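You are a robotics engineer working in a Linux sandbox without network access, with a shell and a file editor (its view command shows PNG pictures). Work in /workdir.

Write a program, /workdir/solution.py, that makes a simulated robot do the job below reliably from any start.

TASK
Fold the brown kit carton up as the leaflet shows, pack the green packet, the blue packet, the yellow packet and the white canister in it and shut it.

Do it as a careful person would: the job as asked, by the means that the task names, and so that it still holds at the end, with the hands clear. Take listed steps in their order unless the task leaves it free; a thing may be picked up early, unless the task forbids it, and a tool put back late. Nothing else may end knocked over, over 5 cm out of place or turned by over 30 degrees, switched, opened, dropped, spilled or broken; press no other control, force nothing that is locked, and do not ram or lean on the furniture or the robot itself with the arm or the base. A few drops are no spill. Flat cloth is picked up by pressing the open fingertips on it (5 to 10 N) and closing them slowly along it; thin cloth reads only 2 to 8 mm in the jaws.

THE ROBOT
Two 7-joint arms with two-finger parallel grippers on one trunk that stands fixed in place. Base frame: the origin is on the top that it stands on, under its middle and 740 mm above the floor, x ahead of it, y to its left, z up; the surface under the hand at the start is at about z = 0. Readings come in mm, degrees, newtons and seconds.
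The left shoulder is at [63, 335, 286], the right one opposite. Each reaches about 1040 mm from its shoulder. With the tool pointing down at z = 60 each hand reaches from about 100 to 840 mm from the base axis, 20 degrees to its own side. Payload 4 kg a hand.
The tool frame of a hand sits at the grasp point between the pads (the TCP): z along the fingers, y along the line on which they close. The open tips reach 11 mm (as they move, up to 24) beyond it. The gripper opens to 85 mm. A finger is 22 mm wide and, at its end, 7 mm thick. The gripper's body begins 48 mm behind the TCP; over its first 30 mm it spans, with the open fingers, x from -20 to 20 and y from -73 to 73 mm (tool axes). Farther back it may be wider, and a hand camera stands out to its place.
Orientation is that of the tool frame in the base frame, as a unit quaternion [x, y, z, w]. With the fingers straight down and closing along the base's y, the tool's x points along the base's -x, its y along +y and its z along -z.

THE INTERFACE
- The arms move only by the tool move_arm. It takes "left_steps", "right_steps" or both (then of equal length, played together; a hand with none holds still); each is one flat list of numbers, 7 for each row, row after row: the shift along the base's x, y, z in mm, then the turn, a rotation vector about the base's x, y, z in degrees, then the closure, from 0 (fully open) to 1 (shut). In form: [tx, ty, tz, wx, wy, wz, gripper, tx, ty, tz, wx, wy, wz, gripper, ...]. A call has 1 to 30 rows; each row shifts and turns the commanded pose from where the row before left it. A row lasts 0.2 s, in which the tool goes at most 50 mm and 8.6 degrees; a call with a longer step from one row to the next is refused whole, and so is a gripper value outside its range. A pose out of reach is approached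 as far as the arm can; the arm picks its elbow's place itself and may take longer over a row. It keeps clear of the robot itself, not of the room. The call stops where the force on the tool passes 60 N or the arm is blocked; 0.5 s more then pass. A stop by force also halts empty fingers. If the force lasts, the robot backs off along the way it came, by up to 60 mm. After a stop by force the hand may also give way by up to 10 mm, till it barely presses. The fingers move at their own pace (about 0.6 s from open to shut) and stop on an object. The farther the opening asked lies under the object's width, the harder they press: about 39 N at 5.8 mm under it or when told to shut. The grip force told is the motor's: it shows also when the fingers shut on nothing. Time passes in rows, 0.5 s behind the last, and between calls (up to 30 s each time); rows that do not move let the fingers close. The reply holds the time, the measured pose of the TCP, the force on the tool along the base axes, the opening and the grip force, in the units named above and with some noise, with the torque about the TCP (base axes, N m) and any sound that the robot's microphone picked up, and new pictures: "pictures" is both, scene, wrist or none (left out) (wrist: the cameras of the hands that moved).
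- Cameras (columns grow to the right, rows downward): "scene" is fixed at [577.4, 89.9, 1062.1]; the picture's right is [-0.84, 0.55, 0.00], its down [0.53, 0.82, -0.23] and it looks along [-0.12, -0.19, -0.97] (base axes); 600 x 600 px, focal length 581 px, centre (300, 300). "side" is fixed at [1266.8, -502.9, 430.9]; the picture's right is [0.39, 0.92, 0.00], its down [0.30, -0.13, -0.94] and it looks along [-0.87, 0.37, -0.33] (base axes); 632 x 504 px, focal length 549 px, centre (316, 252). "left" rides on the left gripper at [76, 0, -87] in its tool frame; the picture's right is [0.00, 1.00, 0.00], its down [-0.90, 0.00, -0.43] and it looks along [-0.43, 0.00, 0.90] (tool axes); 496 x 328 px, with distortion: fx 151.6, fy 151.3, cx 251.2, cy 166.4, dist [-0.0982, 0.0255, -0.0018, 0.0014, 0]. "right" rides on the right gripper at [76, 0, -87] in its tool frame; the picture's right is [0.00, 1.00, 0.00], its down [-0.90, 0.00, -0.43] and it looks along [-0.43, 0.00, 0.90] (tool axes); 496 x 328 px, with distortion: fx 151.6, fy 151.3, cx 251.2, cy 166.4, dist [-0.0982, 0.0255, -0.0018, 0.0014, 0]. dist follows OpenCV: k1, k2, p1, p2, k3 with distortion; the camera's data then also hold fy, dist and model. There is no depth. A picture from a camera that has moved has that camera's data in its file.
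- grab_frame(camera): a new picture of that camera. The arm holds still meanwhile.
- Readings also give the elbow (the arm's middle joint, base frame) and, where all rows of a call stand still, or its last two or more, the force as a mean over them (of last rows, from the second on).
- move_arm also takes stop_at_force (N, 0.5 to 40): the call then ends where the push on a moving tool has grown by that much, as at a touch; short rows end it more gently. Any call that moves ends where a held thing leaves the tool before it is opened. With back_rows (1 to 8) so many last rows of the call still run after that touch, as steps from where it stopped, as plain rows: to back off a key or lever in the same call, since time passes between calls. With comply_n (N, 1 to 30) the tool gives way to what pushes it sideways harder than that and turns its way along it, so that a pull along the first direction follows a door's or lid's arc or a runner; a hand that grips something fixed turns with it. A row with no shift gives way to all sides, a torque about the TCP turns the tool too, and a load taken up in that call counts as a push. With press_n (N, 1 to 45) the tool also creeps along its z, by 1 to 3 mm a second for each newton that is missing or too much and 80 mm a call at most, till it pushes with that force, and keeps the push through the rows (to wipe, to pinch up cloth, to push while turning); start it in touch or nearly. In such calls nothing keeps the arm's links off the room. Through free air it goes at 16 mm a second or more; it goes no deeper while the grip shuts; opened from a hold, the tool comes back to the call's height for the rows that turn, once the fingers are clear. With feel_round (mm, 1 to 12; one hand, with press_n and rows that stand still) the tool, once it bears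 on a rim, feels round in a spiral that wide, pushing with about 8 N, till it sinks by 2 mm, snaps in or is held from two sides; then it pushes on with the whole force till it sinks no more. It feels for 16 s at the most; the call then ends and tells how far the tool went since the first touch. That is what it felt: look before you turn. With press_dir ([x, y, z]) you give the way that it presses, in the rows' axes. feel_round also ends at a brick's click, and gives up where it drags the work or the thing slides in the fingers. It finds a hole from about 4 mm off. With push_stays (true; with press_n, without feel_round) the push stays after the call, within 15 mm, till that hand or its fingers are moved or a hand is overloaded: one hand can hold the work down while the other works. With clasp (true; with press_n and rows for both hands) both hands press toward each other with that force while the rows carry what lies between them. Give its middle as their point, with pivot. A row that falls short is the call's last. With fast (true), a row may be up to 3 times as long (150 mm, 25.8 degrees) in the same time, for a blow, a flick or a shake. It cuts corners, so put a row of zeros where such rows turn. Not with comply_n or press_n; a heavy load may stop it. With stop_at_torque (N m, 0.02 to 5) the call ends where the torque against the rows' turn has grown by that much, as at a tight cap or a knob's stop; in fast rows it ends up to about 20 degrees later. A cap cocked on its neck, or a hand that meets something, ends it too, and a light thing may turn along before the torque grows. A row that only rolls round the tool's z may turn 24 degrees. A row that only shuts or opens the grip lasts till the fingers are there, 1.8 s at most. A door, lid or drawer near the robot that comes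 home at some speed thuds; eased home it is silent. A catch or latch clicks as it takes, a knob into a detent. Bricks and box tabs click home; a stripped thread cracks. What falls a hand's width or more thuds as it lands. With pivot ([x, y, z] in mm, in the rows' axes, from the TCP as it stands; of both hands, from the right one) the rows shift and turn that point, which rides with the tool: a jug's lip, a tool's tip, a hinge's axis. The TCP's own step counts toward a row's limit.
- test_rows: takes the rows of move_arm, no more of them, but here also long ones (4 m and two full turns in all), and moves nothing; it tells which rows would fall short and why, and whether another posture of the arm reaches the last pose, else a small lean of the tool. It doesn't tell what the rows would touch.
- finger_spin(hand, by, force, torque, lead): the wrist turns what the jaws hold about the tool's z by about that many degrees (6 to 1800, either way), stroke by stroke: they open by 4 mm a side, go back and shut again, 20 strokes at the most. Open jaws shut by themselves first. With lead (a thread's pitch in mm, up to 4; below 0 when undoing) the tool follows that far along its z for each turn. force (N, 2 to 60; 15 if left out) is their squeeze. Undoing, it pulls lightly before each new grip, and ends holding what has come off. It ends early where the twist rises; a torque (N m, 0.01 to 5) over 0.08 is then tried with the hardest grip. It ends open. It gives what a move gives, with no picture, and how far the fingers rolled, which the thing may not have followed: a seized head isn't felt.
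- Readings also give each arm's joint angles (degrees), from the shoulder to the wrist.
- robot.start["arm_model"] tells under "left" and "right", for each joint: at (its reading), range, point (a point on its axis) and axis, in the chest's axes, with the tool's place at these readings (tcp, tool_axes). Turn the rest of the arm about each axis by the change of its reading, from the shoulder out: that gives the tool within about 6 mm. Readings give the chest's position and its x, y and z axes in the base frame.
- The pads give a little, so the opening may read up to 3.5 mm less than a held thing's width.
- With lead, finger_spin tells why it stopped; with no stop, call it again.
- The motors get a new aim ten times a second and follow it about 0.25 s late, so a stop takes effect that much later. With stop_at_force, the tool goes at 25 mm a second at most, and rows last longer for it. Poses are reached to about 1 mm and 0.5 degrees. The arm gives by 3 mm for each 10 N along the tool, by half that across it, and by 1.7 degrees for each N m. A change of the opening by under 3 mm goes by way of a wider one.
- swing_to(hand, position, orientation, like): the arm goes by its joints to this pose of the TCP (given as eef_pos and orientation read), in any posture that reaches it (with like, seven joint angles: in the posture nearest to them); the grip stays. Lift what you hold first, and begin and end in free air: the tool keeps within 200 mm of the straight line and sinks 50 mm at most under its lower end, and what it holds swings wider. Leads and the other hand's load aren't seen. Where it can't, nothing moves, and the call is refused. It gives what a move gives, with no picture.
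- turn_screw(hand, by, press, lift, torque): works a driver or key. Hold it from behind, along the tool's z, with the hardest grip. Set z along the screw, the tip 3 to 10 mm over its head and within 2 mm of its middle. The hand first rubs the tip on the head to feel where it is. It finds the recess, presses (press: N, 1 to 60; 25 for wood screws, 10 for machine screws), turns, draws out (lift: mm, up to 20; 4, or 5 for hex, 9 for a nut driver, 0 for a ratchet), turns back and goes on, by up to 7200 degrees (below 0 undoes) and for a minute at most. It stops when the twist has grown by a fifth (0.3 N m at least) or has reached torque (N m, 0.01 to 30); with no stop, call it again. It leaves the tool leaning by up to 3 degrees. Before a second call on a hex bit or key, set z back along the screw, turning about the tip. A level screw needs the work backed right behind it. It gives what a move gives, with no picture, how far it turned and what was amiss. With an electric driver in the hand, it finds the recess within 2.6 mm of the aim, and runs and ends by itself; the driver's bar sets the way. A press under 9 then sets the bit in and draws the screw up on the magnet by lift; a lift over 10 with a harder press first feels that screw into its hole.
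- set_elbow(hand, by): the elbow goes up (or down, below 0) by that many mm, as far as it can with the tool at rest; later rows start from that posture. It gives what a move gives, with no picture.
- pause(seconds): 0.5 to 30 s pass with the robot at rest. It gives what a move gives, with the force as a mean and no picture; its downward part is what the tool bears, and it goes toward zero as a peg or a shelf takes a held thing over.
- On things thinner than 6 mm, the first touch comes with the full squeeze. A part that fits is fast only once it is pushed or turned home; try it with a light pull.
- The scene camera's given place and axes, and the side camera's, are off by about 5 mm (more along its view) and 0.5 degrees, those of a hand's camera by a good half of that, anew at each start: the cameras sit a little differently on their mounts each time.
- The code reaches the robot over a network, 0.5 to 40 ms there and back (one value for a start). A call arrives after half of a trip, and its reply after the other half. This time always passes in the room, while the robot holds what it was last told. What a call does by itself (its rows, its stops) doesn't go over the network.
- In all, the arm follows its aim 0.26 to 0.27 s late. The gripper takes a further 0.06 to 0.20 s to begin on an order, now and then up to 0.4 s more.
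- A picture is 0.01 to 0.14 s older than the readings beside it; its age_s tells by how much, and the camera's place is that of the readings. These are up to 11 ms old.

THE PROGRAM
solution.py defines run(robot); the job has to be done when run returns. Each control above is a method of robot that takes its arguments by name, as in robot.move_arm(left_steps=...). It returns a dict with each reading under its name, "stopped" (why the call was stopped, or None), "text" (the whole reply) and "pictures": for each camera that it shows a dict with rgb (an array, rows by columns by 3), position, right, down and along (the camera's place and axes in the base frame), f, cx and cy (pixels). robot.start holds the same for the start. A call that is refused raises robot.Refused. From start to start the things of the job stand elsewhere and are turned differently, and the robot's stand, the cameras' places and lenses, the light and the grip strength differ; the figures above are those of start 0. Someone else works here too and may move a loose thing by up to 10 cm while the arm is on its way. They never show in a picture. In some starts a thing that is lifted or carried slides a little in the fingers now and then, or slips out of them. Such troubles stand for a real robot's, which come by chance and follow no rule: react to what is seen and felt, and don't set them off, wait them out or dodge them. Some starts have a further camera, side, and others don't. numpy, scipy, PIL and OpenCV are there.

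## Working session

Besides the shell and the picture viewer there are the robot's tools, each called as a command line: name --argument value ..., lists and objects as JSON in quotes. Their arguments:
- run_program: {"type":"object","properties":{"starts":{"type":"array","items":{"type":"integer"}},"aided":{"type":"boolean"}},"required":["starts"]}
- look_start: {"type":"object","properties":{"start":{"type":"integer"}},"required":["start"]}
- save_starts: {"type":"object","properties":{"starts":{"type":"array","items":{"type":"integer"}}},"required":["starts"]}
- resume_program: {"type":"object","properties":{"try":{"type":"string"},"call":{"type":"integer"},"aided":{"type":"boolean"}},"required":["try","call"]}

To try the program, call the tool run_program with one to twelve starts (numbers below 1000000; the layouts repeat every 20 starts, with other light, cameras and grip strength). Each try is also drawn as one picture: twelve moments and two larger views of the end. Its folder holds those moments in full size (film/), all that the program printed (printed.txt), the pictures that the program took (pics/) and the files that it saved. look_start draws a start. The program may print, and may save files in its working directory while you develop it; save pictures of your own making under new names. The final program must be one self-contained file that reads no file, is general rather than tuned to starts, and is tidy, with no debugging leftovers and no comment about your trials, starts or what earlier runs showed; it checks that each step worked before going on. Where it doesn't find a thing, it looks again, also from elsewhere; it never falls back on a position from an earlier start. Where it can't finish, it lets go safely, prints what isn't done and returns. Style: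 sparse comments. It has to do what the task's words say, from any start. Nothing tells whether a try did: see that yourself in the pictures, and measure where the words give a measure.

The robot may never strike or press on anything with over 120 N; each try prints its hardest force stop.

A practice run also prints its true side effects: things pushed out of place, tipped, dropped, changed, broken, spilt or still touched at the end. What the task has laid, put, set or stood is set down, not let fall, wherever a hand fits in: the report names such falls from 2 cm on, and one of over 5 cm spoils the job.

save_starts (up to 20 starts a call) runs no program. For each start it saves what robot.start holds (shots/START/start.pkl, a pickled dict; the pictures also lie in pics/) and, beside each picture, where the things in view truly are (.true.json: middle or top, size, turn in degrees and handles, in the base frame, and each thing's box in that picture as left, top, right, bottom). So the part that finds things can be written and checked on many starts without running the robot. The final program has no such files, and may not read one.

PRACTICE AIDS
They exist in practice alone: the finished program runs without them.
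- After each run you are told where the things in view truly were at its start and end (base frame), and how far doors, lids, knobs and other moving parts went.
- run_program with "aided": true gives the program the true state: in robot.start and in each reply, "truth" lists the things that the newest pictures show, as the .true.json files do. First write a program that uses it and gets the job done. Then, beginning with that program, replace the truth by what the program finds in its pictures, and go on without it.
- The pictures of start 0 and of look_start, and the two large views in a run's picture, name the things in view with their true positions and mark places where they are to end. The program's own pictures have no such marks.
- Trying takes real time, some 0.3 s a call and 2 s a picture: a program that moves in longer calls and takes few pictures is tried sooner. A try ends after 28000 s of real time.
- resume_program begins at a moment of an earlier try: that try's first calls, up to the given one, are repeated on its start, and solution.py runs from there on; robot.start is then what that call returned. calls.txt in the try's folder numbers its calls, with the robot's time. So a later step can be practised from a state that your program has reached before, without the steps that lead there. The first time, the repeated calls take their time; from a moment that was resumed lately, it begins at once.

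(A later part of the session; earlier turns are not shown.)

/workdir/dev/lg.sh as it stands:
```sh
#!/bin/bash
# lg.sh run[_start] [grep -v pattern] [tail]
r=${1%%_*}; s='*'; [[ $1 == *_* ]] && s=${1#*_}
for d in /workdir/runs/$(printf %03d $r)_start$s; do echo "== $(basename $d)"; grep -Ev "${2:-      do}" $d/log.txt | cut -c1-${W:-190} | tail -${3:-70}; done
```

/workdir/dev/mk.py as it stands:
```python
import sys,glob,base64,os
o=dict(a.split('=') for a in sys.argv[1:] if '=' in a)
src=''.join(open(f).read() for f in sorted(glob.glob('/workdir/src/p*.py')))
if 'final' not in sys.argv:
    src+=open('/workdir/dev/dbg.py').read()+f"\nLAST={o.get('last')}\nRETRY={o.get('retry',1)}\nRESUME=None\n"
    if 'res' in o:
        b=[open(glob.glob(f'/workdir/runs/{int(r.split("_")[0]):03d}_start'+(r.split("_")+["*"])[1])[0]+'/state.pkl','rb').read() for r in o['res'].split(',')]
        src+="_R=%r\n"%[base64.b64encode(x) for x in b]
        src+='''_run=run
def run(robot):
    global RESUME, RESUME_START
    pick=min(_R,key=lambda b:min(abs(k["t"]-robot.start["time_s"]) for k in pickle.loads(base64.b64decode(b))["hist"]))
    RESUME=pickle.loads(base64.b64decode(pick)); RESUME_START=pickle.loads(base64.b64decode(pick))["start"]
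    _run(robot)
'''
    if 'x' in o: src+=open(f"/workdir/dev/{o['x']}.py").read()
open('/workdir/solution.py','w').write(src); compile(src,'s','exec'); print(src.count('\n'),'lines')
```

resume_program --try "051_start0" --call 601 --aided true

```text
start 0: the program ran to its end; ended at 1079 s after 33 calls; force stops 0; side effects: none; picture: runs/052_start0/film.png
truly, at the start (base frame, mm): brown kit carton middle [366.0, -76.0, 2.0], turned 119.0 degrees; green packet middle [631.0, -161.0, 9.0], turned -58.0 degrees; brown kit carton inside top [365.0, -77.0, 3.0], turned 119.0 degrees; blue packet middle [534.0, -259.0, 9.0], turned -150.0 degrees; yellow packet middle [137.0, 8.0, 9.0], turned -48.0 degrees; white canister middle [191.0, 129.0, 9.0], turned -45.0 degrees; brown kit carton left side middle [422.0, -178.0, 2.0], turned to 0.0 degrees (shut 90.0, open 0.0); brown kit carton left back ear middle [338.0, -224.0, 2.0], turned to 0.0 degrees (shut 90.0, open 0.0); brown kit carton left front ear middle [508.0, -131.0, 2.0], turned to -0.0 degrees (shut 90.0, open 0.0); carton leaflet middle [444.0, -523.0, 133.0], turned 140.0 degrees; brown kit carton right front ear middle [396.0, 73.0, 2.0], turned to -0.0 degrees (shut 90.0, open 0.0); brown kit carton right side middle [310.0, 26.0, 2.0], turned to 0.0 degrees (shut 90.0, open 0.0); brown kit carton left lid wing middle [251.0, -260.0, 2.0], turned to 0.0 degrees (shut 90.0, open 0.0); brown kit carton front wall middle [451.0, -30.0, 2.0], turned to -0.0 degrees (shut 90.0, open 0.0); brown kit carton wall top middle [475.0, -16.0, 2.0], turned to -0.0 degrees (shut 90.0, open 0.0); brown kit carton inner wall middle [499.0, -3.0, 2.0], turned to -0.0 degrees (shut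 90.0, open 0.0)
truly, at the end (base frame, mm): carton leaflet middle [444.0, -523.0, 133.0], turned 140.0 degrees
truly, parts that move: brown kit carton left side turns from 90 (shut) to 0 (open) degrees: 0 at the start, 0 to 140.2 on the way, 88.8 at the end; brown kit carton left back ear turns from 90 (shut) to 0 (open) degrees: 0 at the start, -12.2 to 153.6 on the way, 89.6 at the end; brown kit carton left front ear turns from 90 (shut) to 0 (open) degrees: -0 at the start, -12.2 to 154.6 on the way, 89.6 at the end; brown kit carton right front ear turns from 90 (shut) to 0 (open) degrees: -0 at the start, -16.5 to 153.1 on the way, 89.6 at the end; brown kit carton right side turns from 90 (shut) to 0 (open) degrees: 0 at the start, 0 to 142 on the way, 89.3 at the end; brown kit carton left lid wing turns from 90 (shut) to 0 (open) degrees: 0 at the start, 0 to 149.2 on the way, 87.7 at the end; brown kit carton front wall turns from 90 (shut) to 0 (open) degrees: -0 at the start, -0 to 91.6 on the way, 89.5 at the end; brown kit carton wall top turns from 90 (shut) to 0 (open) degrees: -0 at the start, -0 to 98.8 on the way, 81.6 at the end
END call 634 real 110 fr=90 to=82 in=98 ba=87 li=93 fl=87 s+=89 w+=88 e++=90 e-+=90 s-=89 w-=88 e+-=90 e--=90
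```

```bash
cd /workdir; W=200 dev/lg.sh 52 '    things' 60
```

```text
== 052_start0
resumed 1011.8 1011.8
STEP 18 call 601 t=1012 real=0 shutting the lid
  605 1017s look a0.98 [ 419. -145.  -90.] err [0.9 2.1 0.3] fr=90/90 to=90/81 in=90/98 ba=28/29 fl=46 s+=89/89 w+=86 e++=90/90 e-+=89/88 s-=89/89 w-=87 e+-=90/90 e--=88/89
      do 606 r [69.  80.6 54.8] F [-0. -0.  9.] w0.0 q3 0>0 q6 84
  612 1026s look a0.99 [ 418. -145.  -90.] err [1.3 1.2 0.2] fl=44/46
  engage right left Tuck F [-0.  0.  9.]
      do 613 l [-81.5 -18.9 166.9] F [-1. -1.  5.] w0.1 q3 -0>0 q6 40 oF [ 0. -0.  9.]
      do 614 l [-17.  -19.1  78. ] F [-2. -0.  1.] w0.1 q3 -0>-3 q6 28 oF [-1.  0.  9.]
      do 615 r [40.7 44.5 96.3] F [ 1. -1.  0.] w69.9 q3 0>1 q6 72 oF [0. 0. 1.]
      do 616 l [-85.   43.5  33.4] F [-0. -0. -0.] w0.1 q3 -0>14 q6 44 oF [ 0. -0.  1.]
      do 617 r [33.4 44.6 88.4] F [3. 0. 1.] w70.4 q3 0>1 q6 71 oF [-3. -0.  1.]
      do 618 r [27.3 44.8 82.1] F [2. 0. 1.] w70.4 q3 0>3 q6 69 oF [-3. -1.  0.]
      do 619 r [23. 46. 76.] F [3. 1. 2.] w70.4 q3 0>4 q6 67 oF [-4. -0.  2.]
      do 620 r [20.3 45.5 74.2] F [4. 1. 1.] w70.4 q3 0>4 q6 67 oF [-5. -2.  0.]
      do 621 r [21.  45.5 68.3] F [3. 1. 0.] w70.4 q3 0>5 q6 65 oF [-3.  1. -0.]
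      do 622 r [20.5 45.5 66.7] F [ 5. -1.  5.] w71.1 q3 0>4 q6 66 oF [-4. -1.  0.]
      do 623 r [23.4 45.9 65.4] F [ 3. -2.  5.] w71.1 q3 0>3 q6 66 oF [-2.  1.  1.]
      do 624 r [39.5 45.7 55.7] F [-2. -2.  8.] w70.7 q3 0>1 q6 66 oF [-1. -0.  0.]
      do 626 r [ 42.7  45.3 115. ] F [1. 1. 0.] w70.3 q3 0>1 q6 74 oF [ 1. -0.  0.]
      do 627 l [-97.8  44.6 108.6] F [ 1. -1.  0.] w0.1 q3 -0>16 q6 54 oF [-1.  0. -0.]
  634 1079s look a0.99 [ 418. -157.  -92.] err [0.6 1.  0.4] ba=91/87 li=90/93 fl=88/87 w+=89/88 e-+=85/90 w-=82/88 e--=92/90
PRINT END call 634 real 110 fr=90 to=82 in=98 ba=87 li=93 fl=87 s+=89 w+=88 e++=90 e-+=90 s-=89 w-=88 e+-=90 e--=90
```

View /workdir/runs/052_start0/film/11_1079s.png

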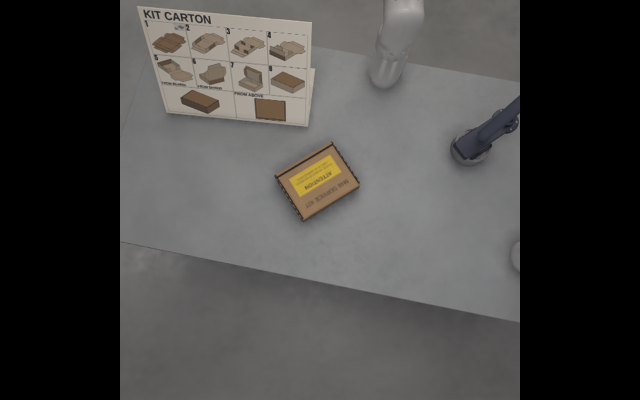

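```bash
cd /workdir; python3 dev/mk.py
```

```text
2042 lines
```

run_program --starts '[102,103,104,101,106,107,110,117]' --aided true

```text
start 102: the program ran to its end; ended at 1170 s after 650 calls; force stops 0; side effects: none; picture: runs/053_start102/film.png
truly, at the start (base frame, mm): brown kit carton middle [309.0, -87.0, 2.0], turned 148.0 degrees; green packet middle [452.0, -313.0, 9.0], turned -57.0 degrees; brown kit carton inside top [309.0, -89.0, 3.0], turned 148.0 degrees; blue packet middle [507.0, -225.0, 9.0], turned 122.0 degrees; yellow packet middle [103.0, -10.0, 9.0], turned 89.0 degrees; white canister middle [46.0, 105.0, 9.0], turned 161.0 degrees; brown kit carton left front ear middle [459.0, -66.0, 2.0], turned to -0.0 degrees (shut 90.0, open 0.0); brown kit carton inner wall middle [390.0, 41.0, 2.0], turned to -0.0 degrees (shut 90.0, open 0.0); carton leaflet middle [411.0, -635.0, 133.0], turned 141.0 degrees; brown kit carton wall top middle [375.0, 18.0, 2.0], turned to -0.0 degrees (shut 90.0, open 0.0); brown kit carton left lid wing middle [298.0, -305.0, 2.0], turned to 0.0 degrees (shut 90.0, open 0.0); brown kit carton left back ear middle [357.0, -230.0, 2.0], turned to 0.0 degrees (shut 90.0, open 0.0); brown kit carton front wall middle [360.0, -6.0, 2.0], turned to -0.0 degrees (shut 90.0, open 0.0); brown kit carton left side middle [408.0, -149.0, 2.0], turned to 0.0 degrees (shut 90.0, open 0.0); brown kit carton lid middle [210.0, -246.0, 2.0], turned to -0.0 degrees (shut 90.0, open 0.0); brown kit carton back wall middle [258.0, -169.0, 2.0], turned to -0.0 degrees (shut 90.0, open 0.0)
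truly, at the end (base frame, mm): brown kit carton middle [345.0, -226.0, 2.0], turned -15.0 degrees; green packet middle [476.0, -376.0, 9.0], turned -57.0 degrees; brown kit carton inside top [345.0, -224.0, 3.0], turned -15.0 degrees; blue packet middle [526.0, -452.0, 9.0], turned 123.0 degrees; yellow packet middle [103.0, -10.0, 9.0], turned 89.0 degrees; white canister middle [46.0, 105.0, 9.0], turned 161.0 degrees; carton leaflet middle [411.0, -635.0, 133.0], turned 141.0 degrees; brown kit carton wall top middle [328.0, -292.0, 51.0], turned to 82.4 degrees (shut 90.0, open 0.0); brown kit carton front wall middle [327.0, -296.0, 26.0], turned to 89.5 degrees (shut 90.0, open 0.0); brown kit carton inner wall middle [329.0, -289.0, 27.0], turned to 96.7 degrees (shut 90.0, open 0.0)
truly, parts that move: brown kit carton left front ear turns from 90 (shut) to 0 (open) degrees: -0 at the start, -9.7 to 153.4 on the way, 89.6 at the end; brown kit carton inner wall turns from 90 (shut) to 0 (open) degrees: -0 at the start, -0.6 to 108.4 on the way, 96.7 at the end; brown kit carton wall top turns from 90 (shut) to 0 (open) degrees: -0 at the start, -0.4 to 98.8 on the way, 82.4 at the end; brown kit carton left lid wing turns from 90 (shut) to 0 (open) degrees: 0 at the start, 0 to 146.9 on the way, 85.6 at the end; brown kit carton left back ear turns from 90 (shut) to 0 (open) degrees: 0 at the start, -9.7 to 152.9 on the way, 87.3 at the end; brown kit carton front wall turns from 90 (shut) to 0 (open) degrees: -0 at the start, -0 to 91.9 on the way, 89.5 at the end; brown kit carton left side turns from 90 (shut) to 0 (open) degrees: 0 at the start, 0 to 139.2 on the way, 88.8 at the end; brown kit carton lid turns from 90 (shut) to 0 (open) degrees: -0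 at the start, -2.3 to 69.9 on the way, 34.3 at the end
Setback: the crease keeps only 12 degrees
Setback: the crease keeps only 11 degrees
Setback: the crease keeps only 11 degrees
Setback: the crease keeps only 12 degrees
FAILED 13 raising the back wall [] GiveUp('the crease keeps only 12 degrees')

start 103: the program ran to its end; ended at 1271 s after 682 calls; force stops 0; side effects: none; picture: runs/053_start103/film.png
truly, at the start (base frame, mm): brown kit carton middle [258.0, -338.0, 2.0], turned 62.0 degrees; green packet middle [325.0, -636.0, 9.0], turned -26.0 degrees; brown kit carton inside top [257.0, -337.0, 3.0], turned 62.0 degrees; blue packet middle [169.0, -624.0, 9.0], turned 34.0 degrees; yellow packet middle [324.0, -75.0, 9.0], turned -63.0 degrees; white canister middle [308.0, -170.0, 9.0], turned -74.0 degrees; brown kit carton wall top middle [368.0, -397.0, 2.0], turned to -0.0 degrees (shut 90.0, open 0.0); brown kit carton inner wall middle [392.0, -410.0, 2.0], turned to -0.0 degrees (shut 90.0, open 0.0); brown kit carton front wall middle [343.0, -384.0, 2.0], turned to -0.0 degrees (shut 90.0, open 0.0); brown kit carton right front ear middle [399.0, -282.0, 2.0], turned to -0.0 degrees (shut 90.0, open 0.0); brown kit carton left front ear middle [289.0, -486.0, 2.0], turned to -0.0 degrees (shut 90.0, open 0.0); brown kit carton right side middle [314.0, -236.0, 2.0], turned to 0.0 degrees (shut 90.0, open 0.0); brown kit carton left side middle [203.0, -440.0, 2.0], turned to 0.0 degrees (shut 90.0, open 0.0); brown kit carton back wall middle [174.0, -292.0, 2.0], turned to -0.0 degrees (shut 90.0, open 0.0); brown kit carton right back ear middle [230.0, -190.0, 2.0], turned to 0.0 degrees (shut 90.0, open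 0.0); brown kit carton left back ear middle [119.0, -394.0, 2.0], turned to 0.0 degrees (shut 90.0, open 0.0)
truly, at the end (base frame, mm): brown kit carton middle [414.0, -101.0, 2.0], turned 0.0 degrees; green packet middle [325.0, -636.0, 9.0], turned -26.0 degrees; brown kit carton inside top [414.0, -100.0, 3.0], turned 0.0 degrees; blue packet middle [169.0, -624.0, 9.0], turned 34.0 degrees; yellow packet middle [200.0, -524.0, 9.0], turned -20.0 degrees; white canister middle [324.0, -550.0, 9.0], turned -75.0 degrees; carton leaflet middle [-7.0, -706.0, 133.0], turned 93.0 degrees
truly, parts that move: brown kit carton wall top turns from 90 (shut) to 0 (open) degrees: -0 at the start, -0 to 98.7 on the way, 82.6 at the end; brown kit carton inner wall turns from 90 (shut) to 0 (open) degrees: -0 at the start, -0.9 to 111.6 on the way, 96.5 at the end; brown kit carton front wall turns from 90 (shut) to 0 (open) degrees: -0 at the start, -0 to 91.5 on the way, 89.5 at the end; brown kit carton right front ear turns from 90 (shut) to 0 (open) degrees: -0 at the start, -14 to 152.9 on the way, 89.6 at the end; brown kit carton left front ear turns from 90 (shut) to 0 (open) degrees: -0 at the start, -17 to 152.7 on the way, 89.6 at the end; brown kit carton right side turns from 90 (shut) to 0 (open) degrees: 0 at the start, 0 to 141.3 on the way, 90 at the end; brown kit carton left side turns from 90 (shut) to 0 (open) degrees: 0 at the start, 0 to 142.2 on the way, 90.1 at the end; brown kit carton back wall turns from 90 (shut) to 0 (open) degrees: -0 at the start, -0.5 to 38.7 on the way, 12.1 at the end
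Setback: the crease keeps only 13 degrees
Setback: the crease keeps only 13 degrees
Setback: the crease keeps only 12 degrees
Setback: the crease keeps only 12 degrees
FAILED 13 raising the back wall [] GiveUp('the crease keeps only 12 degrees')

start 104: the program ran to its end; ended at 159 s after 60 calls; force stops 0; side effects: none; picture: runs/053_start104/film.png
truly, at the start (base frame, mm): brown kit carton middle [237.0, -229.0, 2.0], turned 59.0 degrees; green packet middle [311.0, -458.0, 9.0], turned -121.0 degrees; brown kit carton inside top [236.0, -228.0, 3.0], turned 59.0 degrees; blue packet middle [176.0, -436.0, 9.0], turned -70.0 degrees; yellow packet middle [297.0, -19.0, 9.0], turned 155.0 degrees; white canister middle [273.0, 42.0, 9.0], turned 87.0 degrees; brown kit carton right side middle [297.0, -130.0, 2.0], turned to 0.0 degrees (shut 90.0, open 0.0); brown kit carton right front ear middle [380.0, -180.0, 2.0], turned to -0.0 degrees (shut 90.0, open 0.0); brown kit carton right back ear middle [215.0, -81.0, 2.0], turned to 0.0 degrees (shut 90.0, open 0.0); brown kit carton inner wall middle [367.0, -307.0, 2.0], turned to -0.0 degrees (shut 90.0, open 0.0); brown kit carton left front ear middle [261.0, -379.0, 2.0], turned to -0.0 degrees (shut 90.0, open 0.0); brown kit carton front wall middle [320.0, -279.0, 2.0], turned to -0.0 degrees (shut 90.0, open 0.0); brown kit carton wall top middle [344.0, -293.0, 2.0], turned to -0.0 degrees (shut 90.0, open 0.0); brown kit carton right lid wing middle [128.0, -41.0, 2.0], turned to 0.0 degrees (shut 90.0, open 0.0); brown kit carton back wall middle [154.0, -180.0, 2.0], turned to -0.0 degrees (shut 90.0, open 0.0)
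truly, at the end (base frame, mm): brown kit carton middle [237.0, -229.0, 2.0], turned 59.0 degrees; green packet middle [311.0, -458.0, 9.0], turned -121.0 degrees; brown kit carton inside top [236.0, -228.0, 3.0], turned 59.0 degrees; blue packet middle [176.0, -436.0, 9.0], turned -70.0 degrees; yellow packet middle [297.0, -19.0, 9.0], turned 155.0 degrees; white canister middle [273.0, 42.0, 9.0], turned 87.0 degrees; brown kit carton left front ear middle [261.0, -379.0, 2.0], turned to -0.0 degrees (shut 90.0, open 0.0); brown kit carton inner wall middle [367.0, -307.0, 2.0], turned to -0.0 degrees (shut 90.0, open 0.0)
truly, parts that move: brown kit carton right side turns from 90 (shut) to 0 (open) degrees: 0 at the start, 0 to 0 on the way, 0 at the end; brown kit carton right front ear turns from 90 (shut) to 0 (open) degrees: -0 at the start, -0 to -0 on the way, -0 at the end; brown kit carton right back ear turns from 90 (shut) to 0 (open) degrees: 0 at the start, 0 to 0 on the way, 0 at the end; brown kit carton inner wall turns from 90 (shut) to 0 (open) degrees: -0 at the start, -0 to -0 on the way, -0 at the end; brown kit carton left front ear turns from 90 (shut) to 0 (open) degrees: -0 at the start, -0 to -0 on the way, -0 at the end; brown kit carton front wall turns from 90 (shut) to 0 (open) degrees: -0 at the start, -0 to -0 on the way, -0 at the end; brown kit carton wall top turns from 90 (shut) to 0 (open) degrees: -0 at the start, -0 to -0 on the way, -0 at the end; brown kit carton right lid wing turns from 90 (shut) to 0 (open) degrees: 0 at the start, 0 to 0 on the way, 0 at the end
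FAILED 1 folding the sides [('side', 1), 10, 79] GiveUp('there is no place where both hands can work on the carton')

start 101: the program ran to its end; ended at 1228 s after 670 calls; force stops 0; side effects: none; picture: runs/053_start101/film.png
truly, at the start (base frame, mm): brown kit carton middle [340.0, -9.0, 2.0], turned 149.0 degrees; green packet middle [499.0, -160.0, 9.0], turned 100.0 degrees; brown kit carton inside top [339.0, -10.0, 3.0], turned 149.0 degrees; blue packet middle [413.0, -251.0, 9.0], turned 84.0 degrees; yellow packet middle [169.0, 115.0, 9.0], turned 28.0 degrees; white canister middle [66.0, 56.0, 9.0], turned 82.0 degrees; carton leaflet middle [424.0, -530.0, 133.0], turned 145.0 degrees; brown kit carton left lid wing middle [331.0, -226.0, 2.0], turned to 0.0 degrees (shut 90.0, open 0.0); brown kit carton left back ear middle [389.0, -151.0, 2.0], turned to 0.0 degrees (shut 90.0, open 0.0); brown kit carton inner wall middle [419.0, 121.0, 2.0], turned to -0.0 degrees (shut 90.0, open 0.0); brown kit carton wall top middle [405.0, 97.0, 2.0], turned to -0.0 degrees (shut 90.0, open 0.0); brown kit carton front wall middle [390.0, 74.0, 2.0], turned to -0.0 degrees (shut 90.0, open 0.0); brown kit carton right front ear middle [292.0, 135.0, 2.0], turned to -0.0 degrees (shut 90.0, open 0.0); brown kit carton left side middle [439.0, -69.0, 2.0], turned to 0.0 degrees (shut 90.0, open 0.0); brown kit carton left front ear middle [490.0, 14.0, 2.0], turned to -0.0 degrees (shut 90.0, open 0.0); brown kit carton lid middle [242.0, -168.0, 2.0], turned to -0.0 degrees (shut 90.0, open 0.0)
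truly, at the end (base frame, mm): brown kit carton middle [387.0, 63.0, 2.0], turned -136.0 degrees; green packet middle [549.0, -297.0, 9.0], turned 100.0 degrees; brown kit carton inside top [388.0, 62.0, 3.0], turned -136.0 degrees; blue packet middle [575.0, -399.0, 9.0], turned 85.0 degrees; yellow packet middle [169.0, 115.0, 9.0], turned 28.0 degrees; white canister middle [66.0, 56.0, 9.0], turned 82.0 degrees; carton leaflet middle [424.0, -530.0, 133.0], turned 145.0 degrees
truly, parts that move: brown kit carton left lid wing turns from 90 (shut) to 0 (open) degrees: 0 at the start, 0 to 147.9 on the way, 86.2 at the end; brown kit carton left back ear turns from 90 (shut) to 0 (open) degrees: 0 at the start, -8.4 to 153.2 on the way, 87.3 at the end; brown kit carton inner wall turns from 90 (shut) to 0 (open) degrees: -0 at the start, -0.8 to 105.6 on the way, 96.1 at the end; brown kit carton wall top turns from 90 (shut) to 0 (open) degrees: -0 at the start, -0 to 98.7 on the way, 83 at the end; brown kit carton front wall turns from 90 (shut) to 0 (open) degrees: -0 at the start, -0 to 91.8 on the way, 89.4 at the end; brown kit carton right front ear turns from 90 (shut) to 0 (open) degrees: -0 at the start, -18.9 to 152.7 on the way, 89.6 at the end; brown kit carton left side turns from 90 (shut) to 0 (open) degrees: 0 at the start, 0 to 138.6 on the way, 88.9 at the end; brown kit carton left front ear turns from 90 (shut) to 0 (open) degrees: -0 at the start, -8.4 to 154 on the way, 89.6 at the end
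Setback: the crease keeps only 11 degrees
Setback: the crease keeps only 12 degrees
Setback: the crease keeps only 11 degrees
Setback: the crease keeps only 11 degrees
FAILED 13 raising the back wall [] GiveUp('the crease keeps only 11 degrees')

start 106: the program ran to its end; ended at 1155 s after 681 calls; force stops 0; side effects: none; picture: runs/053_start106/film.png
truly, at the start (base frame, mm): brown kit carton middle [297.0, 15.0, 2.0], turned 109.0 degrees; green packet middle [456.0, -156.0, 9.0], turned -123.0 degrees; brown kit carton inside top [296.0, 15.0, 3.0], turned 109.0 degrees; blue packet middle [533.0, -280.0, 9.0], turned -40.0 degrees; yellow packet middle [183.0, 273.0, 9.0], turned 96.0 degrees; white canister middle [53.0, 113.0, 9.0], turned -24.0 degrees; brown kit carton left front ear middle [427.0, -64.0, 2.0], turned to -0.0 degrees (shut 90.0, open 0.0); brown kit carton left side middle [334.0, -95.0, 2.0], turned to 0.0 degrees (shut 90.0, open 0.0); brown kit carton right front ear middle [352.0, 156.0, 2.0], turned to -0.0 degrees (shut 90.0, open 0.0); brown kit carton left back ear middle [243.0, -125.0, 2.0], turned to 0.0 degrees (shut 90.0, open 0.0); brown kit carton front wall middle [388.0, 46.0, 2.0], turned to -0.0 degrees (shut 90.0, open 0.0); brown kit carton inner wall middle [441.0, 63.0, 2.0], turned to -0.0 degrees (shut 90.0, open 0.0); brown kit carton wall top middle [415.0, 55.0, 2.0], turned to -0.0 degrees (shut 90.0, open 0.0); brown kit carton right side middle [260.0, 125.0, 2.0], turned to 0.0 degrees (shut 90.0, open 0.0); carton leaflet middle [406.0, -489.0, 133.0], turned 140.0 degrees; brown kit carton back wall middle [206.0, -16.0, 2.0], turned to -0.0 degrees (shut 90.0, open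 0.0)
truly, at the end (base frame, mm): brown kit carton middle [416.0, -232.0, 2.0], turned 5.0 degrees; green packet middle [442.0, -195.0, 12.0], turned -85.0 degrees; brown kit carton inside top [415.0, -230.0, 3.0], turned 5.0 degrees; blue packet middle [383.0, -201.0, 12.0], turned -86.0 degrees; yellow packet middle [446.0, -253.0, 12.0], turned 94.0 degrees; white canister middle [386.0, -258.0, 12.0], turned 41.0 degrees; carton leaflet middle [403.0, -494.0, 133.0], turned 141.0 degrees; brown kit carton wall top middle [421.0, -300.0, 51.0], turned to 83.3 degrees (shut 90.0, open 0.0); brown kit carton front wall middle [421.0, -304.0, 26.0], turned to 89.4 degrees (shut 90.0, open 0.0); brown kit carton inner wall middle [421.0, -297.0, 27.0], turned to 95.8 degrees (shut 90.0, open 0.0)
truly, parts that move: brown kit carton left front ear turns from 90 (shut) to 0 (open) degrees: -0 at the start, -16.9 to 153.1 on the way, 89.6 at the end; brown kit carton left side turns from 90 (shut) to 0 (open) degrees: 0 at the start, 0 to 142.1 on the way, 88.9 at the end; brown kit carton right front ear turns from 90 (shut) to 0 (open) degrees: -0 at the start, -13.5 to 154.1 on the way, 89.6 at the end; brown kit carton left back ear turns from 90 (shut) to 0 (open) degrees: 0 at the start, -16.9 to 153 on the way, 88.1 at the end; brown kit carton front wall turns from 90 (shut) to 0 (open) degrees: -0 at the start, -0 to 91.6 on the way, 89.4 at the end; brown kit carton inner wall turns from 90 (shut) to 0 (open) degrees: -0 at the start, -0.9 to 110.4 on the way, 95.8 at the end; brown kit carton wall top turns from 90 (shut) to 0 (open) degrees: -0 at the start, -0 to 98.8 on the way, 83.3 at the end; brown kit carton right side turns from 90 (shut) to 0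 (open) degrees: 0 at the start, 0 to 141 on the way, 89.1 at the end
Setback: the carton is not as expected
Setback: the carton is not as expected
Setback: the carton is not as expected
Setback: the carton is not as expected
FAILED 18 shutting the lid [] GiveUp('the carton is not as expected')

start 107: the program ran to its end; ended at 1160 s after 628 calls; force stops 0; side effects: none; picture: runs/053_start107/film.png
truly, at the start (base frame, mm): brown kit carton middle [297.0, 30.0, 2.0], turned 99.0 degrees; green packet middle [519.0, -215.0, 9.0], turned 43.0 degrees; brown kit carton inside top [295.0, 29.0, 3.0], turned 99.0 degrees; blue packet middle [426.0, -195.0, 9.0], turned 167.0 degrees; yellow packet middle [24.0, 166.0, 9.0], turned -107.0 degrees; white canister middle [162.0, 194.0, 9.0], turned 119.0 degrees; brown kit carton right front ear middle [376.0, 159.0, 2.0], turned to -0.0 degrees (shut 90.0, open 0.0); brown kit carton inner wall middle [446.0, 52.0, 2.0], turned to -0.0 degrees (shut 90.0, open 0.0); brown kit carton wall top middle [419.0, 48.0, 2.0], turned to -0.0 degrees (shut 90.0, open 0.0); brown kit carton front wall middle [392.0, 44.0, 2.0], turned to -0.0 degrees (shut 90.0, open 0.0); brown kit carton left front ear middle [410.0, -70.0, 2.0], turned to -0.0 degrees (shut 90.0, open 0.0); brown kit carton right side middle [279.0, 144.0, 2.0], turned to 0.0 degrees (shut 90.0, open 0.0); brown kit carton left side middle [314.0, -85.0, 2.0], turned to 0.0 degrees (shut 90.0, open 0.0); carton leaflet middle [393.0, -473.0, 133.0], turned 145.0 degrees; brown kit carton left back ear middle [219.0, -100.0, 2.0], turned to 0.0 degrees (shut 90.0, open 0.0); brown kit carton right back ear middle [185.0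, 130.0, 2.0], turned to 0.0 degrees (shut 90.0, open 0.0)
truly, at the end (base frame, mm): brown kit carton middle [420.0, 106.0, 2.0], turned -179.0 degrees; green packet middle [519.0, -215.0, 9.0], turned 43.0 degrees; brown kit carton inside top [420.0, 105.0, 3.0], turned -179.0 degrees; blue packet middle [478.0, -300.0, 9.0], turned 167.0 degrees; yellow packet middle [24.0, 166.0, 9.0], turned -107.0 degrees; white canister middle [162.0, 194.0, 9.0], turned 119.0 degrees; carton leaflet middle [393.0, -473.0, 133.0], turned 145.0 degrees
truly, parts that move: brown kit carton right front ear turns from 90 (shut) to 0 (open) degrees: -0 at the start, -13.5 to 154.5 on the way, 89.6 at the end; brown kit carton inner wall turns from 90 (shut) to 0 (open) degrees: -0 at the start, -0.8 to 110.3 on the way, 95.4 at the end; brown kit carton wall top turns from 90 (shut) to 0 (open) degrees: -0 at the start, -0 to 98.7 on the way, 83.7 at the end; brown kit carton front wall turns from 90 (shut) to 0 (open) degrees: -0 at the start, -0 to 91.7 on the way, 89.4 at the end; brown kit carton left front ear turns from 90 (shut) to 0 (open) degrees: -0 at the start, -17.7 to 153.3 on the way, 89.6 at the end; brown kit carton right side turns from 90 (shut) to 0 (open) degrees: 0 at the start, 0 to 141 on the way, 90 at the end; brown kit carton left side turns from 90 (shut) to 0 (open) degrees: 0 at the start, 0 to 142.4 on the way, 90.1 at the end; brown kit carton left back ear turns from 90 (shut) to 0 (open) degrees: 0 at the start, -17.7 to 151.1 on the way, 85.6 at the end
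Setback: the crease keeps only 14 degrees
Setback: the crease keeps only 13 degrees
Setback: the crease keeps only 13 degrees
Setback: the crease keeps only 13 degrees
FAILED 13 raising the back wall [] GiveUp('the crease keeps only 13 degrees')

start 110: the program ran to its end; ended at 1297 s after 678 calls; force stops 0; side effects: none; picture: runs/053_start110/film.png
truly, at the start (base frame, mm): brown kit carton middle [252.0, -12.0, 2.0], turned -96.0 degrees; green packet middle [184.0, 211.0, 9.0], turned -64.0 degrees; brown kit carton inside top [254.0, -12.0, 3.0], turned -96.0 degrees; blue packet middle [295.0, 233.0, 9.0], turned -148.0 degrees; yellow packet middle [165.0, -237.0, 9.0], turned -78.0 degrees; white canister middle [256.0, -218.0, 9.0], turned 127.0 degrees; brown kit carton right lid wing middle [431.0, -136.0, 2.0], turned to 0.0 degrees (shut 90.0, open 0.0); brown kit carton left lid wing middle [452.0, 74.0, 2.0], turned to 0.0 degrees (shut 90.0, open 0.0); brown kit carton left back ear middle [359.0, 94.0, 2.0], turned to 0.0 degrees (shut 90.0, open 0.0); brown kit carton lid flap middle [525.0, -39.0, 2.0], turned to 0.0 degrees (shut 90.0, open 0.0); brown kit carton right back ear middle [336.0, -137.0, 2.0], turned to 0.0 degrees (shut 90.0, open 0.0); brown kit carton lid middle [439.0, -30.0, 2.0], turned to -0.0 degrees (shut 90.0, open 0.0); carton leaflet middle [488.0, 373.0, 133.0], turned -80.0 degrees; brown kit carton back wall middle [348.0, -22.0, 2.0], turned to -0.0 degrees (shut 90.0, open 0.0); brown kit carton left side middle [263.0, 103.0, 2.0], turned to 0.0 degrees (shut 90.0, open 0.0); brown kit carton right side middle [241.0, -128.0, 2.0], turned to 0.0 degrees (shut 90.0, open 0.0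)
truly, at the end (base frame, mm): brown kit carton middle [520.0, -19.0, 2.0], turned 164.0 degrees; green packet middle [184.0, 211.0, 9.0], turned -64.0 degrees; brown kit carton inside top [520.0, -20.0, 3.0], turned 164.0 degrees; blue packet middle [295.0, 233.0, 9.0], turned -148.0 degrees; yellow packet middle [165.0, -237.0, 9.0], turned -78.0 degrees; white canister middle [250.0, -251.0, 9.0], turned 128.0 degrees; carton leaflet middle [488.0, 373.0, 133.0], turned -80.0 degrees; brown kit carton lid flap middle [464.0, -222.0, 127.0], turned to 47.8 degrees (shut 90.0, open 0.0)
truly, parts that move: brown kit carton right lid wing turns from 90 (shut) to 0 (open) degrees: 0 at the start, 0 to 148.5 on the way, 86.5 at the end; brown kit carton left lid wing turns from 90 (shut) to 0 (open) degrees: 0 at the start, 0 to 145.6 on the way, 84.7 at the end; brown kit carton left back ear turns from 90 (shut) to 0 (open) degrees: 0 at the start, -12.2 to 153.5 on the way, 87.3 at the end; brown kit carton lid flap turns from 90 (shut) to 0 (open) degrees: 0 at the start, 0 to 91.3 on the way, 47.8 at the end; brown kit carton right back ear turns from 90 (shut) to 0 (open) degrees: 0 at the start, -13.5 to 153.1 on the way, 87.4 at the end; brown kit carton lid turns from 90 (shut) to 0 (open) degrees: -0 at the start, -2.3 to 70.3 on the way, 34.3 at the end; brown kit carton back wall turns from 90 (shut) to 0 (open) degrees: -0 at the start, -1 to 12.1 on the way, 11.6 at the end; brown kit carton left side turns from 90 (shut) to 0 (open) degrees: 0 at the start, 0 to 140.4 on the way, 88.9 at the end
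Setback: the crease keeps only 13 degrees
Setback: the crease keeps only 13 degrees
Setback: the crease keeps only 13 degrees
Setback: the crease keeps only 13 degrees
FAILED 13 raising the back wall [] GiveUp('the crease keeps only 13 degrees')

start 117: the program ran to its end; ended at 1248 s after 658 calls; force stops 0; side effects: none; picture: runs/053_start117/film.png
truly, at the start (base frame, mm): brown kit carton middle [269.0, -285.0, 2.0], turned 93.0 degrees; green packet middle [212.0, -477.0, 9.0], turned -148.0 degrees; brown kit carton inside top [267.0, -285.0, 3.0], turned 93.0 degrees; blue packet middle [299.0, -514.0, 9.0], turned 91.0 degrees; yellow packet middle [242.0, 63.0, 9.0], turned -104.0 degrees; white canister middle [232.0, -64.0, 9.0], turned -151.0 degrees; brown kit carton left front ear middle [372.0, -396.0, 2.0], turned to -0.0 degrees (shut 90.0, open 0.0); brown kit carton left side middle [274.0, -401.0, 2.0], turned to 0.0 degrees (shut 90.0, open 0.0); brown kit carton inner wall middle [420.0, -278.0, 2.0], turned to -0.0 degrees (shut 90.0, open 0.0); brown kit carton wall top middle [393.0, -279.0, 2.0], turned to -0.0 degrees (shut 90.0, open 0.0); brown kit carton front wall middle [365.0, -280.0, 2.0], turned to -0.0 degrees (shut 90.0, open 0.0); brown kit carton right front ear middle [361.0, -164.0, 2.0], turned to -0.0 degrees (shut 90.0, open 0.0); brown kit carton left back ear middle [179.0, -405.0, 2.0], turned to 0.0 degrees (shut 90.0, open 0.0); brown kit carton right side middle [264.0, -169.0, 2.0], turned to 0.0 degrees (shut 90.0, open 0.0)
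truly, at the end (base frame, mm): brown kit carton middle [307.0, -257.0, 2.0], turned -14.0 degrees; green packet middle [212.0, -477.0, 9.0], turned -148.0 degrees; brown kit carton inside top [308.0, -255.0, 3.0], turned -14.0 degrees; blue packet middle [299.0, -514.0, 9.0], turned 91.0 degrees; yellow packet middle [242.0, 63.0, 9.0], turned -104.0 degrees; white canister middle [174.0, 150.0, 9.0], turned -151.0 degrees; brown kit carton wall top middle [291.0, -323.0, 51.0], turned to 82.1 degrees (shut 90.0, open 0.0); brown kit carton front wall middle [290.0, -327.0, 26.0], turned to 89.5 degrees (shut 90.0, open 0.0); brown kit carton inner wall middle [292.0, -320.0, 27.0], turned to 96.9 degrees (shut 90.0, open 0.0); brown kit carton right side middle [396.0, -279.0, 26.0], turned to 89.5 degrees (shut 90.0, open 0.0)
truly, parts that move: brown kit carton left front ear turns from 90 (shut) to 0 (open) degrees: -0 at the start, -12.9 to 152.2 on the way, 89.6 at the end; brown kit carton left side turns from 90 (shut) to 0 (open) degrees: 0 at the start, 0 to 140.7 on the way, 89.5 at the end; brown kit carton inner wall turns from 90 (shut) to 0 (open) degrees: -0 at the start, -0.5 to 106.4 on the way, 96.9 at the end; brown kit carton wall top turns from 90 (shut) to 0 (open) degrees: -0 at the start, -0 to 98.7 on the way, 82.1 at the end; brown kit carton front wall turns from 90 (shut) to 0 (open) degrees: -0 at the start, -0.4 to 91.7 on the way, 89.5 at the end; brown kit carton right front ear turns from 90 (shut) to 0 (open) degrees: -0 at the start, -12.3 to 152.1 on the way, 89.6 at the end; brown kit carton left back ear turns from 90 (shut) to 0 (open) degrees: 0 at the start, -12.8 to 153 on the way, 87.2 at the end; brown kit carton right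 side turns from 90 (shut) to 0 (open) degrees: 0 at the start, 0 to 140.4 on the way, 89.5 at the end
Setback: the crease keeps only 11 degrees
Setback: the crease keeps only 11 degrees
Setback: the crease keeps only 12 degrees
Setback: the crease keeps only 12 degrees
FAILED 13 raising the back wall [] GiveUp('the crease keeps only 12 degrees')
```

```bash
cd /workdir; ls runs | tail -20; wc -l src/*.py; cat dev/lg.sh
```

```text
049_start17
049_start18
049_start3
049_start5
050_start0
051_start0
051_start1
051_start10
051_start17
051_start18
051_start3
052_start0
053_start101
053_start102
053_start103
053_start104
053_start106
053_start107
053_start110
053_start117
  185 src/p1_geo.py
  191 src/p2_arm.py
  368 src/p3_see.py
  281 src/p4_paths.py
  171 src/p5_move.py
  723 src/p6_job.py
 1919 total
#!/bin/bash
# lg.sh run[_start] [grep -v pattern] [tail]
r=${1%%_*}; s='*'; [[ $1 == *_* ]] && s=${1#*_}
for d in /workdir/runs/$(printf %03d $r)_start$s; do echo "== $(basename $d)"; grep -Ev "${2:-      do}" $d/log.txt | cut -c1-${W:-190} | tail -${3:-70}; done
```

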